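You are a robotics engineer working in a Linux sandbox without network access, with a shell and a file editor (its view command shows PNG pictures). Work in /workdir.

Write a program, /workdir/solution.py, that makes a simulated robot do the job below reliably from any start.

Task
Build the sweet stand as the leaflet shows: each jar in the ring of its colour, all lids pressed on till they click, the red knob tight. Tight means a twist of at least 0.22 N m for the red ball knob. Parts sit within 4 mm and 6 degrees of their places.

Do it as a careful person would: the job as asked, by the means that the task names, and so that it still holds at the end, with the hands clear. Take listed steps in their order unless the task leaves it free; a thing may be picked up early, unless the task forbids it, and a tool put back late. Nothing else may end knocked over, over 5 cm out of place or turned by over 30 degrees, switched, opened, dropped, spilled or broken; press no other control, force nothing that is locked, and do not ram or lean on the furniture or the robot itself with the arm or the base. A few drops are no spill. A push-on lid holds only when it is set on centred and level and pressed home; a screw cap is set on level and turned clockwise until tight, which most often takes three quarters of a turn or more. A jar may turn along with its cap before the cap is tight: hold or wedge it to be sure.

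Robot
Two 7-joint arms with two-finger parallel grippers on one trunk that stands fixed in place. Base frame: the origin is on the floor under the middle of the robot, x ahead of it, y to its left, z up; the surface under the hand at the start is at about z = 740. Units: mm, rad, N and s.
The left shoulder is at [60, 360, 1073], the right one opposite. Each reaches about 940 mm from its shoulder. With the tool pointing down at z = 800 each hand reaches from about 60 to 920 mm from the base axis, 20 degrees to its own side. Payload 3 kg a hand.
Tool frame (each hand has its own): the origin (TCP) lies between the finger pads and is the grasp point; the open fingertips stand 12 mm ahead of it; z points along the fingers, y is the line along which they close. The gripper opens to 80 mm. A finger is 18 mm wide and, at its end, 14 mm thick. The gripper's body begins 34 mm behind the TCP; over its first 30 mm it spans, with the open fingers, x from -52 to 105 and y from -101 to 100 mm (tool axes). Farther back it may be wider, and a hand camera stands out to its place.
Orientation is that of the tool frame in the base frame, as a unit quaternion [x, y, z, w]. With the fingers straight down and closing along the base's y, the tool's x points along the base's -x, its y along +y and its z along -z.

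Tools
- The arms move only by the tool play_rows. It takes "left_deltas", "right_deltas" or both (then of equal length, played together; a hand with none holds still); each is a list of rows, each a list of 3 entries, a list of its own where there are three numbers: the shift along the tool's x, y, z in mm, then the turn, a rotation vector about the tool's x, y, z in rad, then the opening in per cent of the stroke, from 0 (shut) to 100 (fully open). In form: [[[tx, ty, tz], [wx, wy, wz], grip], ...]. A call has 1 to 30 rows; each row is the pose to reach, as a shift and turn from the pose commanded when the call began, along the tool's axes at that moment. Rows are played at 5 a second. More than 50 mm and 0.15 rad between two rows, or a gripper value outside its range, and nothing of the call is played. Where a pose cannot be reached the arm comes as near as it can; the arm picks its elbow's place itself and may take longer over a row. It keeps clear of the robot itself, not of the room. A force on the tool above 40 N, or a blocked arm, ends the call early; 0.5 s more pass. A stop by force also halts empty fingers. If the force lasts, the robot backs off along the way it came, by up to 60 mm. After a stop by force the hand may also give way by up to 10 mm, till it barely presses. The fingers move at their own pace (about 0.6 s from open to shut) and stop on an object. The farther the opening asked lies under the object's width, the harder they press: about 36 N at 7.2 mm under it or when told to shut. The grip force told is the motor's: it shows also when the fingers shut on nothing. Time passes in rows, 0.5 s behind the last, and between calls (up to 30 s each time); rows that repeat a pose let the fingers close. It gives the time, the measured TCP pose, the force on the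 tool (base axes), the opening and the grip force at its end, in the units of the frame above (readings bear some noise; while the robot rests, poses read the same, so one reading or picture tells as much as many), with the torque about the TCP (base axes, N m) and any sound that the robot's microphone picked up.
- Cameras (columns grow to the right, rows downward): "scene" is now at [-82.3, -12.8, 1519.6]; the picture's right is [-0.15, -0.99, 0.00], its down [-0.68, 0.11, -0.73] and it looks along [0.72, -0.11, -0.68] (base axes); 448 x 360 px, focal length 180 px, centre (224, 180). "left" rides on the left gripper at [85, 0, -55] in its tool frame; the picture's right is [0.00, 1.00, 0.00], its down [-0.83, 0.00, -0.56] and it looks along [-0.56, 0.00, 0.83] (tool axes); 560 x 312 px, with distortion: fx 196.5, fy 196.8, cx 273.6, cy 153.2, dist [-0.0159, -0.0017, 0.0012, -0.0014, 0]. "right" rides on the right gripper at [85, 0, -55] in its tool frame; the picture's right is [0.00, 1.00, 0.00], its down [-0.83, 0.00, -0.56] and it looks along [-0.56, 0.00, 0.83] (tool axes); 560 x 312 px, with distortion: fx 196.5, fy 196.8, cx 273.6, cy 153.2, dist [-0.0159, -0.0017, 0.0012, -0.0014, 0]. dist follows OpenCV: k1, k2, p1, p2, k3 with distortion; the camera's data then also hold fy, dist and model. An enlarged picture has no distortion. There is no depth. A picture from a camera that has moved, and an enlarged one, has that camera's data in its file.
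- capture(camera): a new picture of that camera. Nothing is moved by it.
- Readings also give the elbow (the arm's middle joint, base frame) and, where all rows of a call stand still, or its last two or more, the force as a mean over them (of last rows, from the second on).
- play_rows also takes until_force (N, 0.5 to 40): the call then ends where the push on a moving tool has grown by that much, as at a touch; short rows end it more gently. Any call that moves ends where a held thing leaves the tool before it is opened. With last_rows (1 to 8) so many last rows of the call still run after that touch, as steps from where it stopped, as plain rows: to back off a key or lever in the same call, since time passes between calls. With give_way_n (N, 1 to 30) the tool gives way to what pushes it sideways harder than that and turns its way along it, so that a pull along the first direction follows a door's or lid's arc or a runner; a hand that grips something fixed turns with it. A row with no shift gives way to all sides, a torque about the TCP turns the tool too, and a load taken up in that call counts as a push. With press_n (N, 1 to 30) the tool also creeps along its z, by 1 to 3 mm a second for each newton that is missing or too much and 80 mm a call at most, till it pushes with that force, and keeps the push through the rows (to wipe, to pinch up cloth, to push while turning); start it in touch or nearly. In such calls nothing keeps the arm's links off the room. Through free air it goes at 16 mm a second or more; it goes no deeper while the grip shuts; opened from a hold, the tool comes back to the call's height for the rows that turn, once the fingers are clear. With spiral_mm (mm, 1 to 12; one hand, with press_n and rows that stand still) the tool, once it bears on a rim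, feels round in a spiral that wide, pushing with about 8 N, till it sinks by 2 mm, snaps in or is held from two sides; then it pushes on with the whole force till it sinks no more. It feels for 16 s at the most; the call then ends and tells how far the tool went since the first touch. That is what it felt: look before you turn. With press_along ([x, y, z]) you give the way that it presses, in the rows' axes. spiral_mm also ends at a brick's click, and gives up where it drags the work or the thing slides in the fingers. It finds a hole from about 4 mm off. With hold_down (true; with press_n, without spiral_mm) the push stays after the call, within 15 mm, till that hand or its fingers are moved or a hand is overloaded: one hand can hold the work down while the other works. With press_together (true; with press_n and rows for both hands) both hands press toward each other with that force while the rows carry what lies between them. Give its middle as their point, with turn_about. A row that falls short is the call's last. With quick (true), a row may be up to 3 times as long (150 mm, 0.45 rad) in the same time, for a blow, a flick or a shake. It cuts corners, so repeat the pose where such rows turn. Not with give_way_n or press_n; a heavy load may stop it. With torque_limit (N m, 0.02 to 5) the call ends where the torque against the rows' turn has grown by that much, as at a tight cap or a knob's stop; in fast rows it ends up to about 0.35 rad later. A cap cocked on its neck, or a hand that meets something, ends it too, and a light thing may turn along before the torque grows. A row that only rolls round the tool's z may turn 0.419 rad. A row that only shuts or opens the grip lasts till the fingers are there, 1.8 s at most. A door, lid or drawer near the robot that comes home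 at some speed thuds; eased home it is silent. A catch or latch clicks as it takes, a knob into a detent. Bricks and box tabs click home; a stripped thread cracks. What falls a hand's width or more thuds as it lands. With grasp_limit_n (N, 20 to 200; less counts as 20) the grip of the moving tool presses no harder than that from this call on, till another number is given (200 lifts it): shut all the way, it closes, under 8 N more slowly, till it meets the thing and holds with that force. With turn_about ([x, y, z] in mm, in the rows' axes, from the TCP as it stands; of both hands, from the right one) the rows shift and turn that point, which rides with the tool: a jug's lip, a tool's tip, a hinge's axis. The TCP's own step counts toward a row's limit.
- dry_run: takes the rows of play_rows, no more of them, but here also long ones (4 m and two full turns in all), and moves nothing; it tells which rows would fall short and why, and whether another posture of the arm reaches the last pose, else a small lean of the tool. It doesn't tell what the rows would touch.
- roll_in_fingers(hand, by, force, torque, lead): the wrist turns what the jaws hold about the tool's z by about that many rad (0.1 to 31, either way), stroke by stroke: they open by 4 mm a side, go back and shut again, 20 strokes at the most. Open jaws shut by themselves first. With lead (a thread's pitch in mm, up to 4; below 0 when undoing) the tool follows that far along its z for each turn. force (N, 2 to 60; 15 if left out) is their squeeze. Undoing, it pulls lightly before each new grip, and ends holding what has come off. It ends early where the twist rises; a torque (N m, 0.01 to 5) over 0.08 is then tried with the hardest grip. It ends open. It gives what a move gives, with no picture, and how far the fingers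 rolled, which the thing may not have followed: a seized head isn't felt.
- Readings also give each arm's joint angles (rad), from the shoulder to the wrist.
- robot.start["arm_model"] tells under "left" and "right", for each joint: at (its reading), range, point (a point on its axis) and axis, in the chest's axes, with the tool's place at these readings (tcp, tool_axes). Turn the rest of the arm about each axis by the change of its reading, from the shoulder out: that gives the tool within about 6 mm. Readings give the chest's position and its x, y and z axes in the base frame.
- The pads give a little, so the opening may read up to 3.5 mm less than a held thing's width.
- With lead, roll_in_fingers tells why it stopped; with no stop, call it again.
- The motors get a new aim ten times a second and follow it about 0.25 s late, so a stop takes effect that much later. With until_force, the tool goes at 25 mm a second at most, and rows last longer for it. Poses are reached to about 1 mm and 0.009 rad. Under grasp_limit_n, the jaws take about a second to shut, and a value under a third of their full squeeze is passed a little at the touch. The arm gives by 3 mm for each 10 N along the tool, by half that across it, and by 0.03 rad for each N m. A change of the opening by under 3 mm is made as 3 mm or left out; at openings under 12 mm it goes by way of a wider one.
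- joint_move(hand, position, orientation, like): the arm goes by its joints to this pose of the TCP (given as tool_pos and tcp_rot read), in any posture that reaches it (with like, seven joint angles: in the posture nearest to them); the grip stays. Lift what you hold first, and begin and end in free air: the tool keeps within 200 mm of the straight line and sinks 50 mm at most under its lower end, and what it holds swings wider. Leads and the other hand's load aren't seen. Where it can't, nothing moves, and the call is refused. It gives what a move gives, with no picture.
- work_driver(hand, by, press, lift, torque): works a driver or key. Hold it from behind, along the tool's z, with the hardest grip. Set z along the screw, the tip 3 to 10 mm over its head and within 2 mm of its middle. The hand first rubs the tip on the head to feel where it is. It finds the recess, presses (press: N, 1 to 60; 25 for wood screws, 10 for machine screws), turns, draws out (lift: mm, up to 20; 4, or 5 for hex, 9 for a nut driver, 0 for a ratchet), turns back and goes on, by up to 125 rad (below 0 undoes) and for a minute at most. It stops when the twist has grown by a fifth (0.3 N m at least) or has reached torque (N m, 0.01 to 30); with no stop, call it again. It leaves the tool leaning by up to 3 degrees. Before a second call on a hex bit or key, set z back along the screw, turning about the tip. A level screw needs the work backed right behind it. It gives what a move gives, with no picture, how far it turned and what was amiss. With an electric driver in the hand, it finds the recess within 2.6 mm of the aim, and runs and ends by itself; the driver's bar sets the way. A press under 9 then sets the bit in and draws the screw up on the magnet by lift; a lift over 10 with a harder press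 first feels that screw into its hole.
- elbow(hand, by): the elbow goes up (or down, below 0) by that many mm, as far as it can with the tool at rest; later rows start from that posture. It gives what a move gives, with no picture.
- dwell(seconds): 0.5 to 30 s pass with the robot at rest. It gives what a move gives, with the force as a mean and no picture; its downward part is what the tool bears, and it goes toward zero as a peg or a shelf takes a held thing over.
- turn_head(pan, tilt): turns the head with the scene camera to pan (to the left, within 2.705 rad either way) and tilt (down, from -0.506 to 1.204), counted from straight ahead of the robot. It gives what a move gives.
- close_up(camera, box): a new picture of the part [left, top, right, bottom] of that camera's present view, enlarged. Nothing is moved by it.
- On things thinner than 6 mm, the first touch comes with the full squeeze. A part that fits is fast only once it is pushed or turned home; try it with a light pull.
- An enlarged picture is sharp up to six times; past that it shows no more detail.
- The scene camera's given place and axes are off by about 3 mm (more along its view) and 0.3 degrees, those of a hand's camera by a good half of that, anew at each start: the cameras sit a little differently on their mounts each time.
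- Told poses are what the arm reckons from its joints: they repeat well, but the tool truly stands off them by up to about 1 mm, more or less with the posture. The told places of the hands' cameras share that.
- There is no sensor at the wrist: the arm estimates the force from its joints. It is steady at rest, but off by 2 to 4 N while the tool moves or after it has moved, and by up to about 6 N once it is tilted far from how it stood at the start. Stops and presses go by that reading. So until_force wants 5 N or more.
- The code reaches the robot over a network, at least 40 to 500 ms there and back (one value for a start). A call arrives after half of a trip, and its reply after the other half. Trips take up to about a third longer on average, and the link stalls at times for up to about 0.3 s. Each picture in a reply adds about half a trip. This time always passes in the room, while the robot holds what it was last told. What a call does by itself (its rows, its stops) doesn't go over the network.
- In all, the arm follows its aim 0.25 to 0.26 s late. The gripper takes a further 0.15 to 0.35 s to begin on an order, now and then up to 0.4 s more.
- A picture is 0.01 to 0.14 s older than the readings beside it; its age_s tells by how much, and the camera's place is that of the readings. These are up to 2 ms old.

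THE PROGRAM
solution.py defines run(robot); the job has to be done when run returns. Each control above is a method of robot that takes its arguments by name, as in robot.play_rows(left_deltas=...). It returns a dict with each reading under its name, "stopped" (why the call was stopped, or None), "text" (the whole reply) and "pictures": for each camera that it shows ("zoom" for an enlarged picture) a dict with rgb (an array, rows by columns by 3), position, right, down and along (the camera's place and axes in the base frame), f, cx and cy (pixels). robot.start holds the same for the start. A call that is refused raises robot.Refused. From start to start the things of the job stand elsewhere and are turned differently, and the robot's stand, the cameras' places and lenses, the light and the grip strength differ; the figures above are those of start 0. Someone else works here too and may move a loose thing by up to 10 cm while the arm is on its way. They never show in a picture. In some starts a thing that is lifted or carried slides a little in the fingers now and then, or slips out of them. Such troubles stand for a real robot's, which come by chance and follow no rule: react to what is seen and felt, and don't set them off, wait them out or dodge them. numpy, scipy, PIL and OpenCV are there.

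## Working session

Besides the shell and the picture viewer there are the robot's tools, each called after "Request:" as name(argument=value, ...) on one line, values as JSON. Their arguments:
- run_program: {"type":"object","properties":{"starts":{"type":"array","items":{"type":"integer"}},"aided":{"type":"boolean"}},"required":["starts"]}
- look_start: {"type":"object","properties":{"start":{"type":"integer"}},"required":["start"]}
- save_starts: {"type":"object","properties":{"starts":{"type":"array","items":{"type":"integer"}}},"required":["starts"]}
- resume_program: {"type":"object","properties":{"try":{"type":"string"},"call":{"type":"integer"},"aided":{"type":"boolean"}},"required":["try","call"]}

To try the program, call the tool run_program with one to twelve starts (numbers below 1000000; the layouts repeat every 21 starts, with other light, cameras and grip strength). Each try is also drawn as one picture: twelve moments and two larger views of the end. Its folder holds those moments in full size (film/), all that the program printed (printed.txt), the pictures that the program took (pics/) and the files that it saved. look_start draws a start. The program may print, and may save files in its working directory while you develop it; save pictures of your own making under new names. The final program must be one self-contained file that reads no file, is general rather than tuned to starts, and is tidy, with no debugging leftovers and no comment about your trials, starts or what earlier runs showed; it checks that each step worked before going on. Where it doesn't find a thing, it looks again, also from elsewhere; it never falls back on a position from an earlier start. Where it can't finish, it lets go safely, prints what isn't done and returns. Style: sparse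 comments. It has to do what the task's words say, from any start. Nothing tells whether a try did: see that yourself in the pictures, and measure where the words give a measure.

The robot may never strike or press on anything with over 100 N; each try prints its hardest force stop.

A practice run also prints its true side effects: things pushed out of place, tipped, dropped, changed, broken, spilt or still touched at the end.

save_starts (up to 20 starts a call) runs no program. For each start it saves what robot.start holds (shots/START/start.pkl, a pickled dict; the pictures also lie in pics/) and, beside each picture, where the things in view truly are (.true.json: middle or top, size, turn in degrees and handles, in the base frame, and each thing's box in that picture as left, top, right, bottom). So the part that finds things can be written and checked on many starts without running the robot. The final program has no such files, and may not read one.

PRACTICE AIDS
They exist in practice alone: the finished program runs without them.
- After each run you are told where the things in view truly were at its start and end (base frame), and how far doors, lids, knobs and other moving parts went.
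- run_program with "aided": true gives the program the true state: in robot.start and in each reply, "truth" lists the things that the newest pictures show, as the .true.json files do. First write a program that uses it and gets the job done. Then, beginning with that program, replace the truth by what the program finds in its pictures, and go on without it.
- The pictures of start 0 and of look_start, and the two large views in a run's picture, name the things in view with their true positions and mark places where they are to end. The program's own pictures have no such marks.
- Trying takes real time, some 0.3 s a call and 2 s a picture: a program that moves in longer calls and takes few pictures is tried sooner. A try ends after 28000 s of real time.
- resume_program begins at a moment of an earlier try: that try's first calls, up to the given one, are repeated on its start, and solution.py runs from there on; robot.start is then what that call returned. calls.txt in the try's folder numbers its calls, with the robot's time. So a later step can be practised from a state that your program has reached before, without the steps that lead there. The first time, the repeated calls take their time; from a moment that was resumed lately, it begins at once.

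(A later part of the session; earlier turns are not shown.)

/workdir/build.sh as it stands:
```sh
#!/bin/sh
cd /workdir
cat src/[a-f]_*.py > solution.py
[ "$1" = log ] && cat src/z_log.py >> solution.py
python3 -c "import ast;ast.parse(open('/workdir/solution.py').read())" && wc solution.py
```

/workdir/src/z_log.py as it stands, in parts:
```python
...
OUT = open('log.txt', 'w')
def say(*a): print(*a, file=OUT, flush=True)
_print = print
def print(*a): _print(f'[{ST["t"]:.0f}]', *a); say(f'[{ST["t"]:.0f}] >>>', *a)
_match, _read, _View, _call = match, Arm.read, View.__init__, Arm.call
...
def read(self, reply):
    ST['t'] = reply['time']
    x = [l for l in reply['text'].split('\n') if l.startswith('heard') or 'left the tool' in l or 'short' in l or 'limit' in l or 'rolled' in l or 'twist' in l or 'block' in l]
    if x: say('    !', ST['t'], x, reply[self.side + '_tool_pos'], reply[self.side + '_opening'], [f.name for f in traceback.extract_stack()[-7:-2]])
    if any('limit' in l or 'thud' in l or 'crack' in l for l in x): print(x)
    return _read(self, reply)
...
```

```bash
cd /workdir && sed -n 1,330p src/f_job.py
```

```text
HOVER = 90.0
SIDESTEPS = [np.zeros(3)] + [polar(r, a + turn, 0) for r, turn in ((1.6, 0), (2.8, 30), (3.2, 0)) for a in range(0, 360, 60)]
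LOOKOUTS = {'left': [(660, 330, 180), (820, 230, 180), (660, 120, 180), (810, 30, 170)],
            'right': [(660, -560, 180), (820, -440, 180), (660, -310, 180), (800, -130, -170), (640, -50, -170)]}
PARKING = {'left': (430, 300, 1080), 'right': (430, -480, 1080)}
TWIST, THREAD_PITCH = 0.38, 1.25


class Stance(NamedTuple):
    """How the hand stands before it comes straight down."""
    yaw: float
    pitch: float
    posture: np.ndarray

    @property
    def R(self):
        return attitude(self.yaw, self.pitch)


def grasp_height(kind, pitch):
    return kind.grip + max(0, 9 * abs(np.sin(pitch)) + 6 * np.cos(pitch) - 7.5)


class Scene:
    """Knows where the parts are, and looks for them."""

    def __init__(self, robot):
        self.robot = robot
        self.left, self.right = self.arms = Arm(robot, 'left'), Arm(robot, 'right')
        self.base, self.rod = Part('base', BASE), Part('rod', ROD)
        self.tier, self.knob = Part('upper tier', TIER), Part('knob', KNOB)
        self.long, self.short = Part('long sleeve', LONG), Part('short sleeve', SHORT)
        self.jars = {colour: Part(colour + ' jar', JAR, colour) for colour in COLOURS}
        self.lids = [Part('lid', LID) for _ in COLOURS]
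        self.parts = [self.base, self.rod, self.tier, self.long, self.short, self.knob, *self.jars.values(), *self.lids]
        self.trays, self.obstacles, self.leaflet_x = [], {}, 860.0
        self.rng = np.random.default_rng(0)

    def cylinders(self, *skip):
        return [c for part in self.parts if part.pos is not None and part not in skip for c in part.cylinders()]

    def space(self, arm, *skip):
        other = self.left if arm is self.right else self.right
        unseen = [] if self.base.on_stand else [(760, -170, 110, TABLE, 1015), (780, 150, 200, TABLE, 875)]
        return Space(self.cylinders(arm.held, *skip) + [*self.obstacles.values()] + unseen + other.cylinders(), self.leaflet_x)

    def go(self, arm, poses):
        """Goes to the easiest of these poses of the tool; tells whether there was one within reach."""
        space = self.space(arm)
        postures = np.vstack([arm.postures(p, R) for p, R in poses])
        if not len(postures):
            return False
        cost = arm.strain(postures, space) + 0.05 * norm(postures - arm.q)
        for i in cost.argsort()[:200]:
            if np.isfinite(cost[i]) and arm.gaps(postures[i], space)[0] > 10:
                arm.travel(postures[i], space)
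                return True
        return False

    def park(self, arm):
        if not arm.parked:
            arm.parked = self.go(arm, [(np.array(PARKING[arm.side]), attitude(yaw * DEG, 0.0)) for yaw in (-30, 0, 30)])

    def call_on(self, arm):
        self.park(self.left if arm is self.right else self.right)

    def picture(self, arm, box):
        return self.robot.close_up(camera=arm.side, box=[int(round(edge)) for edge in box])['pictures']['zoom']

    def calibrate(self, arm):
        """Finds how the camera sits on the hand, from the pads of the open fingers."""
        mount, share = mount_from(self.picture(arm, (134, 156, 414, 312)))
        if share > 0.5:
            arm.mount = mount

    def look(self, arm, points, margin):
        """An enlarged view of these points and a margin round them, with the fingers masked."""
        d = (np.array(points) - arm.p - arm.R @ CAMERA) @ arm.R @ CAMERA_AXES
        depth = np.maximum(d[:, 2:], 40)
        pixels, pad = PICTURE / 2 - [6, 3] + FOCAL * d[:, :2] / depth, FOCAL * margin / depth
        low, high = np.maximum((pixels - pad).min(0), 0), np.minimum((pixels + pad).max(0), PICTURE)
        size = PICTURE * np.clip(max(*((high - low) / PICTURE), FOCAL / depth.min() / 3.8), 0.2, 1)
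        corner = np.clip((low + high - size) / 2, 0, PICTURE - size)
        view = View(self.picture(arm, np.r_[corner, corner + size]), arm.mount)
        view.cover_hand(arm.opening)
        return view

    def inspect(self, arm, point, height=150.0, margin=50, aside=polar(28, 180, 0)):
        """A view of the point from a height over it and a little aside."""
        self.call_on(arm)
        for height in (height, height + 60, height + 120):
            eye = point + aside + height * UP
            turns = attitude(YAWS[::4], np.arctan2(-aside @ rot_z(YAWS[::4]), height)[:, 0] - 19 * DEG)
            if self.go(arm, [(eye - R @ CAMERA, R) for R in turns]):
                return self.look(arm, [point], margin)
        raise Trouble('no place to look from')

    def move_stand(self, pos, R):
        if not self.base.on_stand:
            self.base.pos = self.rod.pos = pos
            self.base.on_stand = self.rod.on_stand = True
        origin, turn = self.base.pos, R @ self.base.R.T
        for part in self.parts:
            if part.on_stand:
                part.pos, part.R = pos + turn @ (part.pos - origin), turn @ part.R

    def locate(self, part, view, span):
        """Measures where a part stands; one that is hidden from this view keeps its place."""
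        fit = part.fit([view], span, self.cylinders(part))
        if fit.in_view and fit.share < max(0.25, 0.45 - 0.07 * part.misses):
            part.misses += 1
            part.astray = part.on_stand and part.kind not in (BASE, ROD)
            raise Trouble(f'the {part.name} is not where it was')
        if part is self.base:
            self.move_stand(fit.pos, fit.R)
        else:
            part.pos, part.R = fit.pos, fit.R

    def overview(self, spread):
        views = []
        for arm in self.arms:
            self.call_on(arm)
            for x, y, yaw in LOOKOUTS[arm.side]:
                R = attitude(yaw * DEG, -24 * DEG)
                eye = np.r_[[x, y] + self.rng.uniform(-spread, spread, 2), 1180]
                if self.go(arm, [(eye - R @ CAMERA, R)]):
                    views.append(View(self.picture(arm, (82, 0, 466, 214)), arm.mount))
        return views

    def survey(self):
        """Finds the trays, the base and the parts beside it from above; new and moved ones anywhere on the table."""
        parts = [part for part in self.parts if part is self.base or not (part.on_stand or part.astray or part is self.rod)]
        for spread in (15 * self.base.on_stand, 40, 40):
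            top = TopView(self.overview(spread))
            self.trays = self.trays if len(self.trays) == 2 else top.trays()
            if len(self.trays) < 2:
                continue
            self.leaflet_x = self.trays[1][:, 0].max() + 15
            parts = [part for part in parts if part.pos is None or part.fit(top.views, 3, self.cylinders(part)).share < 0.5]
            for part in self.parts:
                if part.pos is not None and part not in parts and not part.astray and (part is self.base or not part.on_stand):
                    top.keep_off(part.pos, part.radius)
            for part, fit in top.find(parts, self.trays).items():
                parts.remove(part)
                if part is not self.base:
                    part.pos, part.R = fit.pos, fit.R
                elif not part.on_stand or norm(fit.pos - part.pos) > 4:
                    self.move_stand(fit.pos, fit.R)
                if part.kind in (LONG, SHORT):
                    self.obstacles.setdefault('peg of the ' + part.name, (*part.pos[:2], 6, TABLE, TABLE + 35))
            if all(part.pos is not None for part in parts):
                break
        if not self.base.on_stand:
            raise Trouble('the trays and the base are not found')
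        for part in parts:
            part.astray = part.pos is not None and part is not self.base

    def levels(self, part, xy):
        """Heights at which a fallen part may lie about here."""
        tops = [top - 4 for x, y, r, _, top in self.cylinders(part) if r > 20 and norm(xy - (x, y)) < r + 15]
        on_base = norm(xy - self.base.pos[:2]) < self.base.radius - 20
        return np.unique(np.round(tops + [TABLE + 4] * (not on_base)))

    def search(self, part):
        """Looks closely round the last place of a part, on the stand as well as beside it."""
        last, part.astray = part.pos, False
        near_seat = part.seat is not None and norm((last - part.seat)[:2]) < 60
        middle = np.r_[last[:2], part.seat[2] if near_seat else TABLE] + part.height / 2 * UP
        arm = self.left if last[1] > 50 else self.right
        views = [self.inspect(arm, middle, 230, 75 + part.radius, polar(70, azimuth, 0)) for azimuth in (180, 70, -70)]
        others = [other for other in self.parts if other.kind is part.kind and other is not part and other.pos is not None]
        tiles = sorted((30 * np.array([i, j]) for i in range(-3, 4) for j in range(-3, 4) if np.hypot(i, j) < 3.1), key=norm)
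        guesses = [(part.seat, 6)] * near_seat
        guesses += [(np.r_[last[:2] + tile, z], 16) for tile in tiles for z in self.levels(part, last[:2] + tile)]
        best = Fit(last, part.R, 0.0)
        for pos, span in guesses:
            fit = part.fit_freely(views, pos, rot_z(heading(part.R)), span, self.cylinders(part))
            if fit.share > best.share and all(norm(fit.pos - other.pos) > 20 for other in others):
                best = fit
            if best.share > 0.58:
                break
        if best.share < 0.45:
            if not part.fitted:
                part.pos, part.on_stand = None, False
            raise Trouble(f'the {part.name} is not found')
        part.pos, part.R = best.pos, best.R if tilt(best.R) > 3 * DEG else rot_z(heading(best.R))
        part.on_stand = part.pos[2] > TABLE + 25 and norm((part.pos - self.base.pos)[:2]) < self.base.radius


class Handling(Scene):
    """Takes parts, carries them and puts them down."""

    def put_stances(self, arm, part, goal, rise, support=None):
        """A function that gives, for a pitch, each yaw's cost and posture for putting the part at goal."""
        space, kind = self.space(arm, part, support), part.kind
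        return cache(lambda pitch: arm.approaches(goal + grasp_height(kind, pitch) * UP, pitch, kind.width + 10, rise, space))

    def plan(self, arm, part, pos, R, pitches, put_stances):
        """The best stances for taking the part from a pose and for putting it upright, or None."""
        kind, best, least = part.kind, None, np.inf
        axis = R[:, 2] @ rot_z(YAWS)
        lean, rise = np.arctan2(axis[:, 0], axis[:, 2]), kind.rise if pos[2] > TABLE + 25 else HOVER
        turn = round(wrap(heading(self.base.R) - heading(R)) / (YAWS[1] - YAWS[0]))
        for pitch in np.array(pitches) * DEG:
            put, put_q = put_stances(pitch)
            if np.isinf(put.min()):
                continue
            grasp = pos + grasp_height(kind, pitch) * R[:, 2]
            take, take_q = arm.approaches(grasp, pitch - lean, kind.wide, rise, self.space(arm, part))
            take += 25 * axis[:, 1] ** 2
            take[take > 2.5 + part.misses] = np.inf
            i, j = take.argmin(), put.argmin()
            if kind is TIER:
                i = (take + np.roll(put, -turn)).argmin()
                j = (i + turn) % len(YAWS)
            cost = take[i] + put[j] + (pitch - pitches[0] * DEG) ** 2 / 2
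            if cost < least:
                best, least = (Stance(YAWS[i], pitch - lean[i], take_q[i]), Stance(YAWS[j], pitch, put_q[j])), cost
            if least < 0.3:
                break
        return best

    def come_over(self, arm, stance):
        arm.travel(stance.posture, self.space(arm))
        arm.way_out = arm.p[2]

    def reach_round(self, arm, part, stance, height):
        """Brings the open fingers round the part at a height over its foot, looking at it on the way."""
        planned, steep = part.pos, stance.pitch < 45 * DEG
        self.call_on(arm)
        arm.jaws(part.kind.wide)
        if not steep:
            self.locate(part, self.inspect(arm, part.pos + part.height * part.R[:, 2]), 10)
        self.come_over(arm, stance)
        for attempt in range(4):
            before, span = part.pos, 5 if attempt else 10
            view = self.look(arm, [part.pos, part.pos + part.height * part.R[:, 2]], part.radius + span)
            self.locate(part, view, span if steep else 2)
            if norm(part.pos - planned) > 12:
                raise Trouble(f'the {part.name} has shifted')
            goal = part.pos + height * part.R[:, 2] - stance.R @ PAD + arm.p - view.p
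            arm.jump(goal + 24 * UP, stance.R)
            if attempt and norm(part.pos - before) < 2.5:
                break
        arm.slide(goal - arm.p, 4, until_force=9)
        if norm(goal - arm.p) > 3:
            part.astray = True
            raise Trouble(f'the fingers met something at the {part.name}')
        return goal

    def take(self, arm, part, plan):
        """Takes the part and carries it over its goal."""
        take, put = plan
        height = grasp_height(part.kind, put.pitch)
        goal = self.reach_round(arm, part, take, height)
        axis = take.R.T @ part.R[:, 2]
        axes = Rotation.align_vectors([axis * [1, 0, 1]], [axis])[0].as_matrix() @ take.R.T @ part.R
        foot = arm.R.T @ (goal + take.R @ (PAD - height * axes[:, 2]) - arm.p) * [1, 0, 1]
        arm.jaws(0)
        if abs(arm.opening - part.kind.width) > 2.5:
            part.astray = part.on_stand
            raise Trouble(f'the {part.name} is not in the fingers')
        arm.hold(part, foot, axes)
        part.on_stand, arm.heard = False, ''
        arm.back_out()
        self.come_over(arm, put)

    def check_hold(self, arm, view):
        """Measures how the held part sits in the fingers, in which it may have slid."""
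        part, pos, R = arm.held, view.p + view.R @ arm.foot, view.R @ arm.axes
        across, best = view.R[:, 1], None
        swing = turn_about(view.p + view.R @ PAD - pos, across)
        motions = [np.r_[np.cross(across, UP), 0, 0, 0], Z, swing, np.r_[across, 0, 0, 0], TURN][:4 + (part.kind is TIER)]
        for slid in (0, 4, 8, 12):
            spans = (3, 3, 2 + slid / 3, 0.7, 2)[:len(motions)]
            fit = match([view], part.outline, pos - slid * UP, R, motions, spans, self.cylinders(part))
            if best is None or fit.share > max(best.share + 0.1, 0.55):
                best = fit
            if best.share > 0.72:
                break
        if best.share > 0.5:
            arm.hold(part, view.R.T @ (best.pos - view.p), view.R.T @ best.R)
            part.pos = best.pos

    def levelled(self, arm, R):
        """These tool axes, turned so that the held part stands upright, and the tier in line with the base."""
        lean = np.cross(R @ arm.axes[:, 2], UP) @ R[:, 1]
        R = R @ rot_y(lean) if abs(lean) > 1.2 * DEG else R
        turn = wrap(heading(self.base.R) - heading(R @ arm.axes))
        return rot_z(turn) @ R if arm.held is self.tier and abs(turn) < 12 * DEG else R

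    def sink(self, arm, z, step=1.2, force=6):
        """Lowers the held part till its foot is at z or it touches; tells how far above z it is."""
        for _ in range(8):
            drop = arm.foot_pos()[2] - z
            if drop < 1 or arm.slide(-min(drop, 30 * step) * UP, step, until_force=force)['stopped'] or drop <= 30 * step:
                break
        return arm.foot_pos()[2] - z

    def height_over(self, arm, z):
        foot = arm.foot_pos()
        self.check_hold(arm, self.look(arm, [foot, foot + arm.held.height * UP], arm.held.radius + 12))
        return arm.foot_pos()[2] - z

    def line_up(self, R, mark, span, seat, height, depth=0):
        """Brings the held part's foot to a height over seat(), which follows the mark as it is seen."""
        arm, part = self.right, self.right.held
        for span in (span, 3):
            foot = arm.foot_pos()
            view = self.look(arm, [foot + part.height * UP, foot, seat() - depth * UP], part.radius + span + 8)
            self.check_hold(arm, view)
            if mark:
                self.locate(mark, view, span)
            R = self.levelled(arm, R)
            arm.jump(arm.p + seat() + height * UP - view.p - R @ arm.R.T @ view.R @ arm.foot, R)
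        return R

    def enter(self, arm, R, z, slack):
        """Lowers the held part to z; where it catches higher than slack, tries again a little to the side."""
        start = arm.foot_pos()
        for sidestep in SIDESTEPS:
            if sidestep.any():
                arm.slide((start[2] - arm.foot_pos()[2]) * UP)
                arm.jump(start + sidestep - R @ arm.foot, R)
            if self.sink(arm, z) < slack or self.height_over(arm, z) < slack:
                return
        raise Trouble(f'the {arm.held.name} does not go in')
```

```bash
cd /workdir && sed -n 331,600p src/f_job.py; ./build.sh log
```

```text
    def release(self, arm, pos, on_stand=True):
        part = arm.held
        part.pos, part.R, part.on_stand = pos, rot_z(heading(part.R)), on_stand
        arm.hold(None)
        arm.jaws(part.kind.width + 10)

    def free_spots(self, part):
        """Places on and between the trays where the part may stand for a while, the handiest first."""
        hull = [cv2.convexHull(np.vstack(self.trays))]
        others = np.array(self.cylinders(part) + [*self.obstacles.values()])
        spots = []
        for xy in TopView.CELLS[::10, ::10].reshape(-1, 2):
            room = min(abs(depth_in(self.trays, xy)) + 10, depth_in(hull, xy) + 10, (norm(others[:, :2] - xy) - others[:, 2]).min())
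            if room > part.radius + 22:
                spots.append((norm(xy - (600, -40)) - 3 * min(room - part.radius, 60), np.r_[xy, floor_at(xy, self.trays)]))
        chosen = []
        for _, spot in sorted(spots, key=lambda entry: entry[0]):
            if all(norm(spot - other) > 45 for other in chosen):
                chosen.append(spot)
        return chosen[:12]

    def set_down(self, arm, spot, R):
        self.height_over(arm, spot[2])
        R = self.levelled(arm, R)
        arm.jump(spot + 18 * UP - R @ arm.foot, R)
        if self.sink(arm, spot[2] - 12) > 26:
            self.obstacles['touched'] = (*spot[:2], 30, TABLE, arm.foot_pos()[2])
            raise Trouble(f'no room for the {arm.held.name}')
        self.release(arm, np.r_[arm.foot_pos()[:2], spot[2]], on_stand=False)
        arm.back_out()

    def put_aside(self, arm):
        part = arm.held
        pitch = np.arctan2(-arm.axes[0, 2], -arm.axes[2, 2])
        turn = wrap(heading(self.base.R) - heading(attitude(YAWS, pitch + 0 * YAWS) @ arm.axes))
        for spot in self.free_spots(part):
            cost, postures = self.put_stances(arm, part, spot, HOVER)(pitch)
            i = (cost + (part is self.tier) * 3 * turn ** 2).argmin()
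            if np.isfinite(cost[i]):
                stance = Stance(YAWS[i], pitch, postures[i])
                self.come_over(arm, stance)
                return self.set_down(arm, spot, stance.R)
        raise Trouble(f'no place to put the {part.name} down')

    def move_closer(self, part, stances):
        """Stands the part on a spot from which the right arm can fit it; tells whether there was a way."""
        for spot in self.free_spots(part):
            if self.plan(self.right, part, spot, self.base.R, part.kind.pitches, stances):
                for arm in self.arms if part.pos[1] > -150 else [self.right]:
                    self.call_on(arm)
                    plan = self.plan(arm, part, part.pos, part.R, (0, 10, 20, 30, 40, -20), self.put_stances(arm, part, spot, HOVER))
                    if plan:
                        self.take(arm, part, plan)
                        self.set_down(arm, spot, plan[1].R)
                        return True
                self.call_on(self.right)
        part.misses += 1
        return False

    def fetch(self, candidates, seat, support=None):
        """Carries the first of these parts that the right arm can fit over seat, and gives the tool's axes there."""
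        candidates = [part for part in candidates if part.pos is not None]
        if not candidates:
            raise Trouble('a part is missing')
        for attempt in range(2):
            self.call_on(self.right)
            stances = self.put_stances(self.right, candidates[0], seat, candidates[0].kind.rise, support)
            for part in candidates:
                plan = self.plan(self.right, part, part.pos, part.R, part.kind.pitches, stances)
                if plan:
                    part.seat = seat
                    self.take(self.right, part, plan)
                    return plan[1].R
            if attempt or not any(self.move_closer(part, stances) for part in candidates):
                break
        raise Trouble(f'no way to fetch the {part.name}')

    def free_hands(self):
        for arm in self.arms:
            if arm.held:
                arm.stay()
                arm.back_out()
                self.put_aside(arm)
            elif arm.grip == 0:
                arm.jaws(arm.opening + 12)
            arm.back_out()


class Job(Handling):
    """The steps of the leaflet. Each may be begun again after a setback."""

    def seat_jar(self, jar):
        arm, plate = self.right, self.base if jar.colour in LOWER else self.tier

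        def seat():
            return plate.ring(jar.colour)

        if not (jar.on_stand and jar.stands_at(seat())):
            R = self.line_up(self.fetch([jar], seat()), plate, 10, seat, RING_HEIGHT + 6)
            self.enter(arm, R, seat()[2] - 4, 8)
            self.release(arm, seat())
            arm.back_out()
            self.locate(jar, self.look(arm, [jar.pos, jar.pos + 40 * UP], 36), 3)
        jar.pos, jar.R, jar.fitted = np.r_[jar.pos[:2], seat()[2]], np.eye(3), True

    def close_jar(self, jar):
        arm = self.right

        def seat():
            return jar.pos + LID_SEAT * UP

        if any(lid.fitted and norm(lid.pos - seat()) < 15 for lid in self.lids):
            return
        lids = [lid for lid in self.lids if not lid.fitted and lid.pos is not None]
        lids.sort(key=lambda lid: (not lid.on_stand, -norm(lid.pos - arm.kin.shoulder)))
        R = self.line_up(self.fetch(lids, seat(), jar), jar, 3, seat, 15, LID_SEAT - 15)
        self.enter(arm, R, seat()[2] - 4, 9)
        for force in (20, 26, 30):
            if 'snap' not in arm.heard:
                arm.stay(8, press_n=force, press_along=(-arm.R[2]).tolist())
        if 'snap' not in arm.heard:
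            arm.slide(-4 * UP, 0.3, until_force=9)
        if 'snap' not in arm.heard:
            raise Trouble(f'no click from the lid of the {jar.name}')
        arm.slide(0.25 * max(0, arm.force[2]) * UP)
        arm.held.fitted = True
        self.release(arm, seat())
        arm.back_out()

    def place(self, part):
        return self.rod.pos + STACK[part.kind] * UP

    def over_rod(self, part):
        """Fetches the part and lines it up just over the rod's tip."""
        mark = {SHORT: self.rod, KNOB: self.short}.get(part.kind)

        def tip():
            return np.r_[(mark or self.rod).pos[:2], TABLE + ROD_TOP]

        if not mark and not part.on_stand:
            self.locate(self.rod, self.inspect(self.right, tip()), 5)
        return self.line_up(self.fetch([part], self.place(part)), mark, 4, tip, 6, 25 if mark else 0)

    def in_place(self, part):
        turned = abs(wrap(heading(part.R) - heading(self.base.R))) if part is self.tier else 0
        return part.on_stand and part.stands_at(self.place(part)) and turned < 3.5 * DEG

    def thread(self, part):
        arm, level = self.right, self.place(part)[2]
        if not self.in_place(part):
            self.enter(arm, self.over_rod(part), TABLE + ROD_TOP - 22, 3)
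            self.sink(arm, level + 16, 4, 12)
            if not 4 < self.sink(arm, level - 10) < 25:
                raise Trouble(f'the {part.name} does not come to rest at its height')
            self.release(arm, self.place(part))
            arm.back_out()
            self.locate(part, self.inspect(arm, part.pos + part.height * UP, 1140 - level - part.height, 25 + part.radius), 3)
            if not self.in_place(part):
                raise Trouble(f'the {part.name} is off its place')
        part.pos, part.fitted = np.r_[part.pos[:2], level], True

    def start_knob(self, knob):
        """Turns the knob onto its thread, till it holds against a light pull."""
        if knob.fitted:
            return
        arm = self.right
        self.over_rod(knob)
        start, tip = arm.foot_pos(), TABLE + ROD_TOP
        for sidestep in SIDESTEPS[:1] + SIDESTEPS[7:13]:
            arm.roll(-1.2 - arm.q[6])
            arm.jump(start + sidestep - arm.R @ arm.foot, arm.R)
            if self.sink(arm, tip - 7) > 2:
                arm.roll(2.8, press_n=5)
                low = arm.p[2]
                for _ in range(2):
                    arm.slide(6 * UP, 0.4, until_force=7)
                if arm.p[2] < low + 2:
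                    knob.fitted = True
                    self.release(arm, np.r_[self.rod.pos[:2], tip - 2])
                    return arm.back_out()
            arm.slide((start[2] - arm.foot_pos()[2]) * UP)
        raise Trouble('the knob does not take the thread')

    def tighten(self, knob):
        arm = self.right
        cost, postures = self.put_stances(arm, knob, knob.pos, KNOB.rise)(0.0)
        if np.isinf(cost.min()):
            raise Trouble('the knob is out of reach')
        self.reach_round(arm, knob, Stance(YAWS[cost.argmin()], 0.0, postures[cost.argmin()]), KNOB.grip)
        rolled, stops = 0, 0
        for _ in range(6):
            reply = arm.call(self.robot.roll_in_fingers, hand=arm.side, by=20, force=20, torque=TWIST, lead=THREAD_PITCH)
            rolled += reply['fingers rolled']
            stops = stops + 1 if 'rose to the torque' in reply['text'] else 0
            if stops >= (1 if rolled > 20 else 2):
                knob.pos = self.place(knob)
                arm.jaws(KNOB.wide)
                return arm.back_out()
        raise Trouble('the knob does not come tight')

    def recover(self):
        self.free_hands()
        self.survey()
        for part in self.parts:
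            if part.astray:
                self.search(part)

    def build(self):
        """Works through the steps; tells what is left undone."""
        lower, upper = ([self.jars[colour] for colour in rings] for rings in (LOWER, UPPER))
        stages = [(self.seat_jar, lower[:], 'in its ring'), (self.close_jar, lower, 'closed'),
                  *[(self.thread, [part], 'on the rod') for part in (self.long, self.tier, self.short)],
                  (self.start_knob, [self.knob], 'on the rod'), (self.tighten, [self.knob], 'tight'),
                  (self.seat_jar, upper[:], 'in its ring'), (self.close_jar, upper, 'closed')]
        for arm in self.arms:
            self.calibrate(arm)
        setbacks, unsure = 0, True
        for step, parts, _ in stages:
            while parts and setbacks < 6:
                try:
                    if unsure:
                        self.recover()
                    unsure = False
                    step(parts[0])
                    parts.pop(0)
                    setbacks = 0
                except Trouble as trouble:
                    print('setback:', trouble)
                    setbacks, unsure = setbacks + 1, True
                    if setbacks % 2 == 0:
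                        parts.append(parts.pop(0))
        return [f'the {part.name} is not {state}' for _, parts, state in stages for part in parts]

    def withdraw(self):
        """Clears both hands; what cannot be put aside is lowered where it is."""
        try:
            self.free_hands()
        except Trouble:
            for arm in self.arms:
                if arm.held:
                    arm.way_out = arm.p[2]
                    self.sink(arm, TABLE - 10, 3, 8)
                    self.release(arm, arm.foot_pos(), on_stand=False)
            self.free_hands()
        for arm in self.arms:
            self.park(arm)


def run(robot):
    job = Job(robot)
    undone = job.build()
    try:
        job.withdraw()
    except Trouble as trouble:
        print('while withdrawing:', trouble)
    print('Not done: ' + '; '.join(undone) if undone else 'The stand is built.')
 1458  9264 71668 solution.py
```

Request:
run_program(starts=[0,4,7,2], aided=true)

```text
start 0: the program crashed; ended at 0 s after 1 calls; force stops 0; side effects: none; picture: runs/016_start0/film.png
truly, at the start (base frame, mm): sweet stand base middle [752.0, -142.0, 874.0], turned -90.0 degrees; red sweet jar middle [712.0, 181.0, 781.0], turned 108.0 degrees; yellow sweet jar middle [603.0, 104.0, 781.0], turned 27.0 degrees; green sweet jar middle [713.0, 29.0, 781.0], turned 13.0 degrees; blue sweet jar middle [601.0, 256.0, 781.0], turned 13.0 degrees; orange sweet jar middle [603.0, 28.0, 781.0], turned 89.0 degrees; pink sweet jar middle [713.0, 105.0, 781.0], turned -174.0 degrees; purple sweet jar middle [602.0, 180.0, 781.0], turned -112.0 degrees; white sweet jar middle [711.0, 257.0, 781.0], turned 176.0 degrees; long spacer sleeve middle [821.0, 258.0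, 806.0], turned 0.0 degrees; short spacer sleeve middle [801.0, 138.0, 774.0], turned -143.0 degrees; upper tier middle [759.0, -513.0, 764.0], turned -90.0 degrees; jar lid middle [596.0, -193.0, 754.0], turned 94.0 degrees; jar lid middle [597.0, -339.0, 758.0], turned -96.0 degrees; jar lid middle [737.0, -342.0, 758.0], turned 0.0 degrees; jar lid middle [825.0, -385.0, 758.0], turned -86.0 degrees
truly, at the end (base frame, mm): sweet stand base middle [752.0, -142.0, 874.0], turned -90.0 degrees; red sweet jar middle [712.0, 181.0, 781.0], turned 108.0 degrees; yellow sweet jar middle [603.0, 104.0, 781.0], turned 27.0 degrees; green sweet jar middle [713.0, 29.0, 781.0], turned 13.0 degrees; blue sweet jar middle [601.0, 256.0, 781.0], turned 13.0 degrees; orange sweet jar middle [603.0, 28.0, 781.0], turned 89.0 degrees; pink sweet jar middle [713.0, 105.0, 781.0], turned -174.0 degrees; purple sweet jar middle [602.0, 180.0, 781.0], turned -112.0 degrees; white sweet jar middle [711.0, 257.0, 781.0], turned 176.0 degrees; long spacer sleeve middle [821.0, 258.0, 806.0], turned 0.0 degrees; short spacer sleeve middle [801.0, 138.0, 774.0], turned -143.0 degrees; upper tier middle [759.0, -513.0, 764.0], turned -90.0 degrees; jar lid middle [596.0, -193.0, 754.0], turned 94.0 degrees; jar lid middle [597.0, -339.0, 758.0], turned -96.0 degrees; jar lid middle [737.0, -342.0, 758.0], turned 0.0 degrees; jar lid middle [825.0, -385.0, 758.0], turned -86.0 degrees
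[0] cpu 2
Traceback (most recent call last):
  File "solution.py", line 1457, in run
    try: _run(robot)
         ~~~~^^^^^^^
  File "solution.py", line 1389, in run
    undone = job.build()
  File "solution.py", line 1354, in build
    self.calibrate(arm)
    ~~~~~~~~~~~~~~^^^^^
  File "solution.py", line 882, in calibrate
    mount, share = mount_from(self.picture(arm, (134, 156, 414, 312)))
                   ~~~~~~~~~~^^^^^^^^^^^^^^^^^^^^^^^^^^^^^^^^^^^^^^^^^
  File "solution.py", line 583, in mount_from
    fit = match([view], pad_outline, view.p, view.R, np.c_[view.R.T, np.zeros((3, 3))], (8, 6, 9))
  File "solution.py", line 1431, in match
    say(f'    #{views[0].n} {by} {name} share {out[2]:.2f}{"" if out[3] else " hidden"} moved {out[0] - pos} tilt {tilt(out[1]) / DEG:.1f} {e}')
    ~~~^^^^^^^^^^^^^^^^^^^^^^^^^^^^^^^^^^^^^^^^^^^^^^^^^^^^^^^^^^^^^^^^^^^^^^^^^^^^^^^^^^^^^^^^^^^^^^^^^^^^^^^^^^^^^^^^^^^^^^^^^^^^^^^^^^^^^^^^^
  File "solution.py", line 1401, in say
    def say(*a): print(*a, file=OUT, flush=True)
                 ~~~~~^^^^^^^^^^^^^^^^^^^^^^^^^^
TypeError: print() got an unexpected keyword argument 'file'

During handling of the above exception, another exception occurred:

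Traceback (most recent call last):
  File "solution.py", line 1458, in run
    finally: pickle.dump(LOG, open('log.pkl', 'wb')); print('cpu', round(time.process_time()))
                                                      ~~~~~^^^^^^^^^^^^^^^^^^^^^^^^^^^^^^^^^^^
  File "solution.py", line 1403, in print
    def print(*a): _print(f'[{ST["t"]:.0f}]', *a); say(f'[{ST["t"]:.0f}] >>>', *a)
                                                   ~~~^^^^^^^^^^^^^^^^^^^^^^^^^^^^
  File "solution.py", line 1401, in say
    def say(*a): print(*a, file=OUT, flush=True)
                 ~~~~~^^^^^^^^^^^^^^^^^^^^^^^^^^
TypeError: print() got an unexpected keyword argument 'file'

start 4: the program crashed; ended at 0 s after 1 calls; force stops 0; side effects: none; picture: runs/016_start4/film.png
truly, at the start (base frame, mm): sweet stand base middle [767.0, -153.0, 874.0], turned -90.0 degrees; red sweet jar middle [730.0, 197.0, 781.0], turned 109.0 degrees; yellow sweet jar middle [623.0, 118.0, 781.0], turned 28.0 degrees; green sweet jar middle [827.0, 188.0, 781.0], turned 58.0 degrees; blue sweet jar middle [618.0, 270.0, 781.0], turned 14.0 degrees; orange sweet jar middle [625.0, 42.0, 781.0], turned 90.0 degrees; pink sweet jar middle [746.0, 63.0, 781.0], turned -73.0 degrees; purple sweet jar middle [620.0, 194.0, 781.0], turned -111.0 degrees; white sweet jar middle [728.0, 273.0, 781.0], turned 177.0 degrees; long spacer sleeve middle [838.0, 277.0, 806.0], turned 2.0 degrees; short spacer sleeve middle [843.0, 125.0, 774.0], turned 2.0 degrees; upper tier middle [771.0, -507.0, 764.0], turned -88.0 degrees; jar lid middle [583.0, -343.0, 758.0], turned 2.0 degrees; jar lid middle [663.0, -340.0, 758.0], turned 2.0 degrees; jar lid middle [743.0, -337.0, 758.0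], turned 2.0 degrees; jar lid middle [823.0, -334.0, 758.0], turned 2.0 degrees
truly, at the end (base frame, mm): sweet stand base middle [767.0, -153.0, 874.0], turned -90.0 degrees; red sweet jar middle [730.0, 197.0, 781.0], turned 109.0 degrees; yellow sweet jar middle [623.0, 118.0, 781.0], turned 28.0 degrees; green sweet jar middle [827.0, 188.0, 781.0], turned 58.0 degrees; blue sweet jar middle [618.0, 270.0, 781.0], turned 14.0 degrees; orange sweet jar middle [625.0, 42.0, 781.0], turned 90.0 degrees; pink sweet jar middle [746.0, 63.0, 781.0], turned -73.0 degrees; purple sweet jar middle [620.0, 194.0, 781.0], turned -111.0 degrees; white sweet jar middle [728.0, 273.0, 781.0], turned 177.0 degrees; long spacer sleeve middle [838.0, 277.0, 806.0], turned 2.0 degrees; short spacer sleeve middle [843.0, 125.0, 774.0], turned 2.0 degrees; upper tier middle [771.0, -507.0, 764.0], turned -88.0 degrees; jar lid middle [583.0, -343.0, 758.0], turned 2.0 degrees; jar lid middle [663.0, -340.0, 758.0], turned 2.0 degrees; jar lid middle [743.0, -337.0, 758.0], turned 2.0 degrees; jar lid middle [823.0, -334.0, 758.0], turned 2.0 degrees
[0] cpu 2
Traceback (most recent call last):
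  File "solution.py", line 1457, in run
    try: _run(robot)
         ~~~~^^^^^^^
  File "solution.py", line 1389, in run
    undone = job.build()
  File "solution.py", line 1354, in build
    self.calibrate(arm)
    ~~~~~~~~~~~~~~^^^^^
  File "solution.py", line 882, in calibrate
    mount, share = mount_from(self.picture(arm, (134, 156, 414, 312)))
                   ~~~~~~~~~~^^^^^^^^^^^^^^^^^^^^^^^^^^^^^^^^^^^^^^^^^
  File "solution.py", line 583, in mount_from
    fit = match([view], pad_outline, view.p, view.R, np.c_[view.R.T, np.zeros((3, 3))], (8, 6, 9))
  File "solution.py", line 1431, in match
    say(f'    #{views[0].n} {by} {name} share {out[2]:.2f}{"" if out[3] else " hidden"} moved {out[0] - pos} tilt {tilt(out[1]) / DEG:.1f} {e}')
    ~~~^^^^^^^^^^^^^^^^^^^^^^^^^^^^^^^^^^^^^^^^^^^^^^^^^^^^^^^^^^^^^^^^^^^^^^^^^^^^^^^^^^^^^^^^^^^^^^^^^^^^^^^^^^^^^^^^^^^^^^^^^^^^^^^^^^^^^^^^^
  File "solution.py", line 1401, in say
    def say(*a): print(*a, file=OUT, flush=True)
                 ~~~~~^^^^^^^^^^^^^^^^^^^^^^^^^^
TypeError: print() got an unexpected keyword argument 'file'

During handling of the above exception, another exception occurred:

Traceback (most recent call last):
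  File "solution.py", line 1458, in run
    finally: pickle.dump(LOG, open('log.pkl', 'wb')); print('cpu', round(time.process_time()))
                                                      ~~~~~^^^^^^^^^^^^^^^^^^^^^^^^^^^^^^^^^^^
  File "solution.py", line 1403, in print
    def print(*a): _print(f'[{ST["t"]:.0f}]', *a); say(f'[{ST["t"]:.0f}] >>>', *a)
                                                   ~~~^^^^^^^^^^^^^^^^^^^^^^^^^^^^
  File "solution.py", line 1401, in say
    def say(*a): print(*a, file=OUT, flush=True)
                 ~~~~~^^^^^^^^^^^^^^^^^^^^^^^^^^
TypeError: print() got an unexpected keyword argument 'file'

start 7: the program crashed; ended at 0 s after 1 calls; force stops 0; side effects: none; picture: runs/016_start7/film.png
truly, at the start (base frame, mm): sweet stand base middle [757.0, -191.0, 874.0], turned -86.0 degrees; red sweet jar middle [717.0, 147.0, 781.0], turned 107.0 degrees; yellow sweet jar middle [560.0, -94.0, 777.0], turned -6.0 degrees; green sweet jar middle [716.0, -5.0, 781.0], turned 12.0 degrees; blue sweet jar middle [591.0, 203.0, 781.0], turned 9.0 degrees; orange sweet jar middle [606.0, -4.0, 781.0], turned 88.0 degrees; pink sweet jar middle [716.0, 71.0, 781.0], turned -175.0 degrees; purple sweet jar middle [621.0, 103.0, 781.0], turned 99.0 degrees; white sweet jar middle [718.0, 223.0, 781.0], turned 175.0 degrees; long spacer sleeve middle [828.0, 222.0, 806.0], turned 0.0 degrees; short spacer sleeve middle [826.0, 17.0, 774.0], turned 123.0 degrees; upper tier middle [778.0, -571.0, 764.0], turned -91.0 degrees; jar lid middle [581.0, -286.0, 754.0], turned 22.0 degrees; jar lid middle [680.0, -398.0, 758.0], turned -1.0 degrees; jar lid middle [760.0, -400.0, 758.0], turned -1.0 degrees; jar lid middle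 [840.0, -402.0, 758.0], turned -1.0 degrees
truly, at the end (base frame, mm): sweet stand base middle [757.0, -191.0, 874.0], turned -86.0 degrees; red sweet jar middle [717.0, 147.0, 781.0], turned 107.0 degrees; yellow sweet jar middle [560.0, -94.0, 777.0], turned -6.0 degrees; green sweet jar middle [716.0, -5.0, 781.0], turned 12.0 degrees; blue sweet jar middle [591.0, 203.0, 781.0], turned 9.0 degrees; orange sweet jar middle [606.0, -4.0, 781.0], turned 88.0 degrees; pink sweet jar middle [716.0, 71.0, 781.0], turned -175.0 degrees; purple sweet jar middle [621.0, 103.0, 781.0], turned 99.0 degrees; white sweet jar middle [718.0, 223.0, 781.0], turned 175.0 degrees; long spacer sleeve middle [828.0, 222.0, 806.0], turned 0.0 degrees; short spacer sleeve middle [826.0, 17.0, 774.0], turned 123.0 degrees; upper tier middle [778.0, -571.0, 764.0], turned -91.0 degrees; jar lid middle [581.0, -286.0, 754.0], turned 22.0 degrees; jar lid middle [680.0, -398.0, 758.0], turned -1.0 degrees; jar lid middle [760.0, -400.0, 758.0], turned -1.0 degrees; jar lid middle [840.0, -402.0, 758.0], turned -1.0 degrees
[0] cpu 2
Traceback (most recent call last):
  File "solution.py", line 1457, in run
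    try: _run(robot)
         ~~~~^^^^^^^
  File "solution.py", line 1389, in run
    undone = job.build()
  File "solution.py", line 1354, in build
    self.calibrate(arm)
    ~~~~~~~~~~~~~~^^^^^
  File "solution.py", line 882, in calibrate
    mount, share = mount_from(self.picture(arm, (134, 156, 414, 312)))
                   ~~~~~~~~~~^^^^^^^^^^^^^^^^^^^^^^^^^^^^^^^^^^^^^^^^^
  File "solution.py", line 583, in mount_from
    fit = match([view], pad_outline, view.p, view.R, np.c_[view.R.T, np.zeros((3, 3))], (8, 6, 9))
  File "solution.py", line 1431, in match
    say(f'    #{views[0].n} {by} {name} share {out[2]:.2f}{"" if out[3] else " hidden"} moved {out[0] - pos} tilt {tilt(out[1]) / DEG:.1f} {e}')
    ~~~^^^^^^^^^^^^^^^^^^^^^^^^^^^^^^^^^^^^^^^^^^^^^^^^^^^^^^^^^^^^^^^^^^^^^^^^^^^^^^^^^^^^^^^^^^^^^^^^^^^^^^^^^^^^^^^^^^^^^^^^^^^^^^^^^^^^^^^^^
  File "solution.py", line 1401, in say
    def say(*a): print(*a, file=OUT, flush=True)
                 ~~~~~^^^^^^^^^^^^^^^^^^^^^^^^^^
TypeError: print() got an unexpected keyword argument 'file'

During handling of the above exception, another exception occurred:

Traceback (most recent call last):
  File "solution.py", line 1458, in run
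    finally: pickle.dump(LOG, open('log.pkl', 'wb')); print('cpu', round(time.process_time()))
                                                      ~~~~~^^^^^^^^^^^^^^^^^^^^^^^^^^^^^^^^^^^
  File "solution.py", line 1403, in print
    def print(*a): _print(f'[{ST["t"]:.0f}]', *a); say(f'[{ST["t"]:.0f}] >>>', *a)
                                                   ~~~^^^^^^^^^^^^^^^^^^^^^^^^^^^^
  File "solution.py", line 1401, in say
    def say(*a): print(*a, file=OUT, flush=True)
                 ~~~~~^^^^^^^^^^^^^^^^^^^^^^^^^^
TypeError: print() got an unexpected keyword argument 'file'

start 2: the program crashed; ended at 0 s after 1 calls; force stops 0; side effects: none; picture: runs/016_start2/film.png
truly, at the start (base frame, mm): sweet stand base middle [723.0, -204.0, 874.0], turned -91.0 degrees; red sweet jar middle [820.0, 140.0, 781.0], turned 105.0 degrees; yellow sweet jar middle [611.0, 70.0, 781.0], turned 24.0 degrees; green sweet jar middle [719.0, -9.0, 781.0], turned 11.0 degrees; blue sweet jar middle [616.0, 222.0, 781.0], turned 11.0 degrees; orange sweet jar middle [609.0, -6.0, 781.0], turned 87.0 degrees; pink sweet jar middle [693.0, 119.0, 781.0], turned -174.0 degrees; purple sweet jar middle [614.0, 146.0, 781.0], turned -114.0 degrees; white sweet jar middle [726.0, 219.0, 781.0], turned 174.0 degrees; long spacer sleeve middle [836.0, 216.0, 806.0], turned -2.0 degrees; short spacer sleeve middle [789.0, 66.0, 774.0], turned -152.0 degrees; upper tier middle [774.0, -569.0, 764.0], turned -94.0 degrees; jar lid middle [561.0, -131.0, 754.0], turned 91.0 degrees; jar lid middle [643.0, -387.0, 758.0], turned -113.0 degrees; jar lid middle [764.0, -397.0, 758.0], turned -4.0 degrees; jar lid middle [844.0, -402.0, 758.0], turned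 -4.0 degrees
truly, at the end (base frame, mm): sweet stand base middle [723.0, -204.0, 874.0], turned -91.0 degrees; red sweet jar middle [820.0, 140.0, 781.0], turned 105.0 degrees; yellow sweet jar middle [611.0, 70.0, 781.0], turned 24.0 degrees; green sweet jar middle [719.0, -9.0, 781.0], turned 11.0 degrees; blue sweet jar middle [616.0, 222.0, 781.0], turned 11.0 degrees; orange sweet jar middle [609.0, -6.0, 781.0], turned 87.0 degrees; pink sweet jar middle [693.0, 119.0, 781.0], turned -174.0 degrees; purple sweet jar middle [614.0, 146.0, 781.0], turned -114.0 degrees; white sweet jar middle [726.0, 219.0, 781.0], turned 174.0 degrees; long spacer sleeve middle [836.0, 216.0, 806.0], turned -2.0 degrees; short spacer sleeve middle [789.0, 66.0, 774.0], turned -152.0 degrees; upper tier middle [774.0, -569.0, 764.0], turned -94.0 degrees; jar lid middle [561.0, -131.0, 754.0], turned 91.0 degrees; jar lid middle [643.0, -387.0, 758.0], turned -113.0 degrees; jar lid middle [764.0, -397.0, 758.0], turned -4.0 degrees; jar lid middle [844.0, -402.0, 758.0], turned -4.0 degrees
[0] cpu 3
Traceback (most recent call last):
  File "solution.py", line 1457, in run
    try: _run(robot)
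         ~~~~^^^^^^^
  File "solution.py", line 1389, in run
    undone = job.build()
  File "solution.py", line 1354, in build
    self.calibrate(arm)
    ~~~~~~~~~~~~~~^^^^^
  File "solution.py", line 882, in calibrate
    mount, share = mount_from(self.picture(arm, (134, 156, 414, 312)))
                   ~~~~~~~~~~^^^^^^^^^^^^^^^^^^^^^^^^^^^^^^^^^^^^^^^^^
  File "solution.py", line 583, in mount_from
    fit = match([view], pad_outline, view.p, view.R, np.c_[view.R.T, np.zeros((3, 3))], (8, 6, 9))
  File "solution.py", line 1431, in match
    say(f'    #{views[0].n} {by} {name} share {out[2]:.2f}{"" if out[3] else " hidden"} moved {out[0] - pos} tilt {tilt(out[1]) / DEG:.1f} {e}')
    ~~~^^^^^^^^^^^^^^^^^^^^^^^^^^^^^^^^^^^^^^^^^^^^^^^^^^^^^^^^^^^^^^^^^^^^^^^^^^^^^^^^^^^^^^^^^^^^^^^^^^^^^^^^^^^^^^^^^^^^^^^^^^^^^^^^^^^^^^^^^
  File "solution.py", line 1401, in say
    def say(*a): print(*a, file=OUT, flush=True)
                 ~~~~~^^^^^^^^^^^^^^^^^^^^^^^^^^
TypeError: print() got an unexpected keyword argument 'file'

During handling of the above exception, another exception occurred:

Traceback (most recent call last):
  File "solution.py", line 1458, in run
    finally: pickle.dump(LOG, open('log.pkl', 'wb')); print('cpu', round(time.process_time()))
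                                                      ~~~~~^^^^^^^^^^^^^^^^^^^^^^^^^^^^^^^^^^^
  File "solution.py", line 1403, in print
    def print(*a): _print(f'[{ST["t"]:.0f}]', *a); say(f'[{ST["t"]:.0f}] >>>', *a)
                                                   ~~~^^^^^^^^^^^^^^^^^^^^^^^^^^^^
  File "solution.py", line 1401, in say
    def say(*a): print(*a, file=OUT, flush=True)
                 ~~~~~^^^^^^^^^^^^^^^^^^^^^^^^^^
TypeError: print() got an unexpected keyword argument 'file'
```

```bash
cd /workdir && python3 - <<'E'
s=open('src/z_log.py').read()
s=s.replace("def say(*a): print(*a, file=OUT, flush=True)\n_print = print","_print = print\ndef say(*a): _print(*a, file=OUT, flush=True)")
open('src/z_log.py','w').write(s)
E
./build.sh log
```

```text
 1458  9264 71669 solution.py
```

Request:
run_program(starts=[0], aided=true)

```text
start 0: the program crashed; ended at 599 s after 344 calls; force stops 0; side effects: none; picture: runs/017_start0/film.png
truly, at the start (base frame, mm): sweet stand base middle [752.0, -142.0, 874.0], turned -90.0 degrees; red sweet jar middle [712.0, 181.0, 781.0], turned 108.0 degrees; yellow sweet jar middle [603.0, 104.0, 781.0], turned 27.0 degrees; green sweet jar middle [713.0, 29.0, 781.0], turned 13.0 degrees; blue sweet jar middle [601.0, 256.0, 781.0], turned 13.0 degrees; orange sweet jar middle [603.0, 28.0, 781.0], turned 89.0 degrees; pink sweet jar middle [713.0, 105.0, 781.0], turned -174.0 degrees; purple sweet jar middle [602.0, 180.0, 781.0], turned -112.0 degrees; white sweet jar middle [711.0, 257.0, 781.0], turned 176.0 degrees; long spacer sleeve middle [821.0, 258.0, 806.0], turned 0.0 degrees; short spacer sleeve middle [801.0, 138.0, 774.0], turned -143.0 degrees; upper tier middle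 [759.0, -513.0, 764.0], turned -90.0 degrees; jar lid middle [596.0, -193.0, 754.0], turned 94.0 degrees; jar lid middle [597.0, -339.0, 758.0], turned -96.0 degrees; jar lid middle [737.0, -342.0, 758.0], turned 0.0 degrees; jar lid middle [825.0, -385.0, 758.0], turned -86.0 degrees
truly, at the end (base frame, mm): sweet stand base middle [752.0, -142.0, 874.0], turned -90.0 degrees; red sweet jar middle [677.0, -141.0, 814.0], turned 73.0 degrees; yellow sweet jar middle [730.0, -214.0, 813.0], turned -3.0 degrees; green sweet jar middle [814.0, -186.0, 814.0], turned 61.0 degrees; blue sweet jar middle [814.0, -96.0, 814.0], turned -172.0 degrees; orange sweet jar middle [729.0, -69.0, 813.0], turned 4.0 degrees; pink sweet jar middle [713.0, 105.0, 781.0], turned -174.0 degrees; purple sweet jar middle [602.0, 180.0, 781.0], turned -112.0 degrees; white sweet jar middle [711.0, 257.0, 781.0], turned 176.0 degrees; long spacer sleeve middle [752.0, -142.0, 839.0], turned 91.0 degrees; short spacer sleeve middle [802.0, 138.0, 774.0], turned -143.0 degrees; upper tier middle [759.0, -514.0, 764.0], turned -90.0 degrees; jar lid middle [677.0, -141.0, 856.0], turned 134.0 degrees; jar lid middle [597.0, -339.0, 758.0], turned -96.0 degrees; jar lid middle [814.0, -186.0, 856.0], turned -35.0 degrees; jar lid middle [814.0, -96.0, 856.0], turned -156.0 degrees
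[553] setback: the upper tier slipped out
[599] cpu 122
Traceback (most recent call last):
  File "solution.py", line 1457, in run
    try: _run(robot)
         ~~~~^^^^^^^
  File "solution.py", line 1389, in run
    undone = job.build()
  File "solution.py", line 1360, in build
    self.recover()
    ~~~~~~~~~~~~^^
  File "solution.py", line 1344, in recover
    self.search(part)
    ~~~~~~~~~~~^^^^^^
  File "solution.py", line 1447, in g
    t = time.process_time(); r = f(self, *a, **k); say(f'  [{ST["t"]:.0f}] {name}', show(self, a, r), f'cpu {time.process_time() - t:.1f}'); return r
                                 ~^^^^^^^^^^^^^^^
  File "solution.py", line 983, in search
    guesses = [(part.seat, 6)] * near_seat
              ~~~~~~~~~~~~~~~~~^~~~~~~~~~~
TypeError: can't multiply sequence by non-int of type 'numpy.bool'
```

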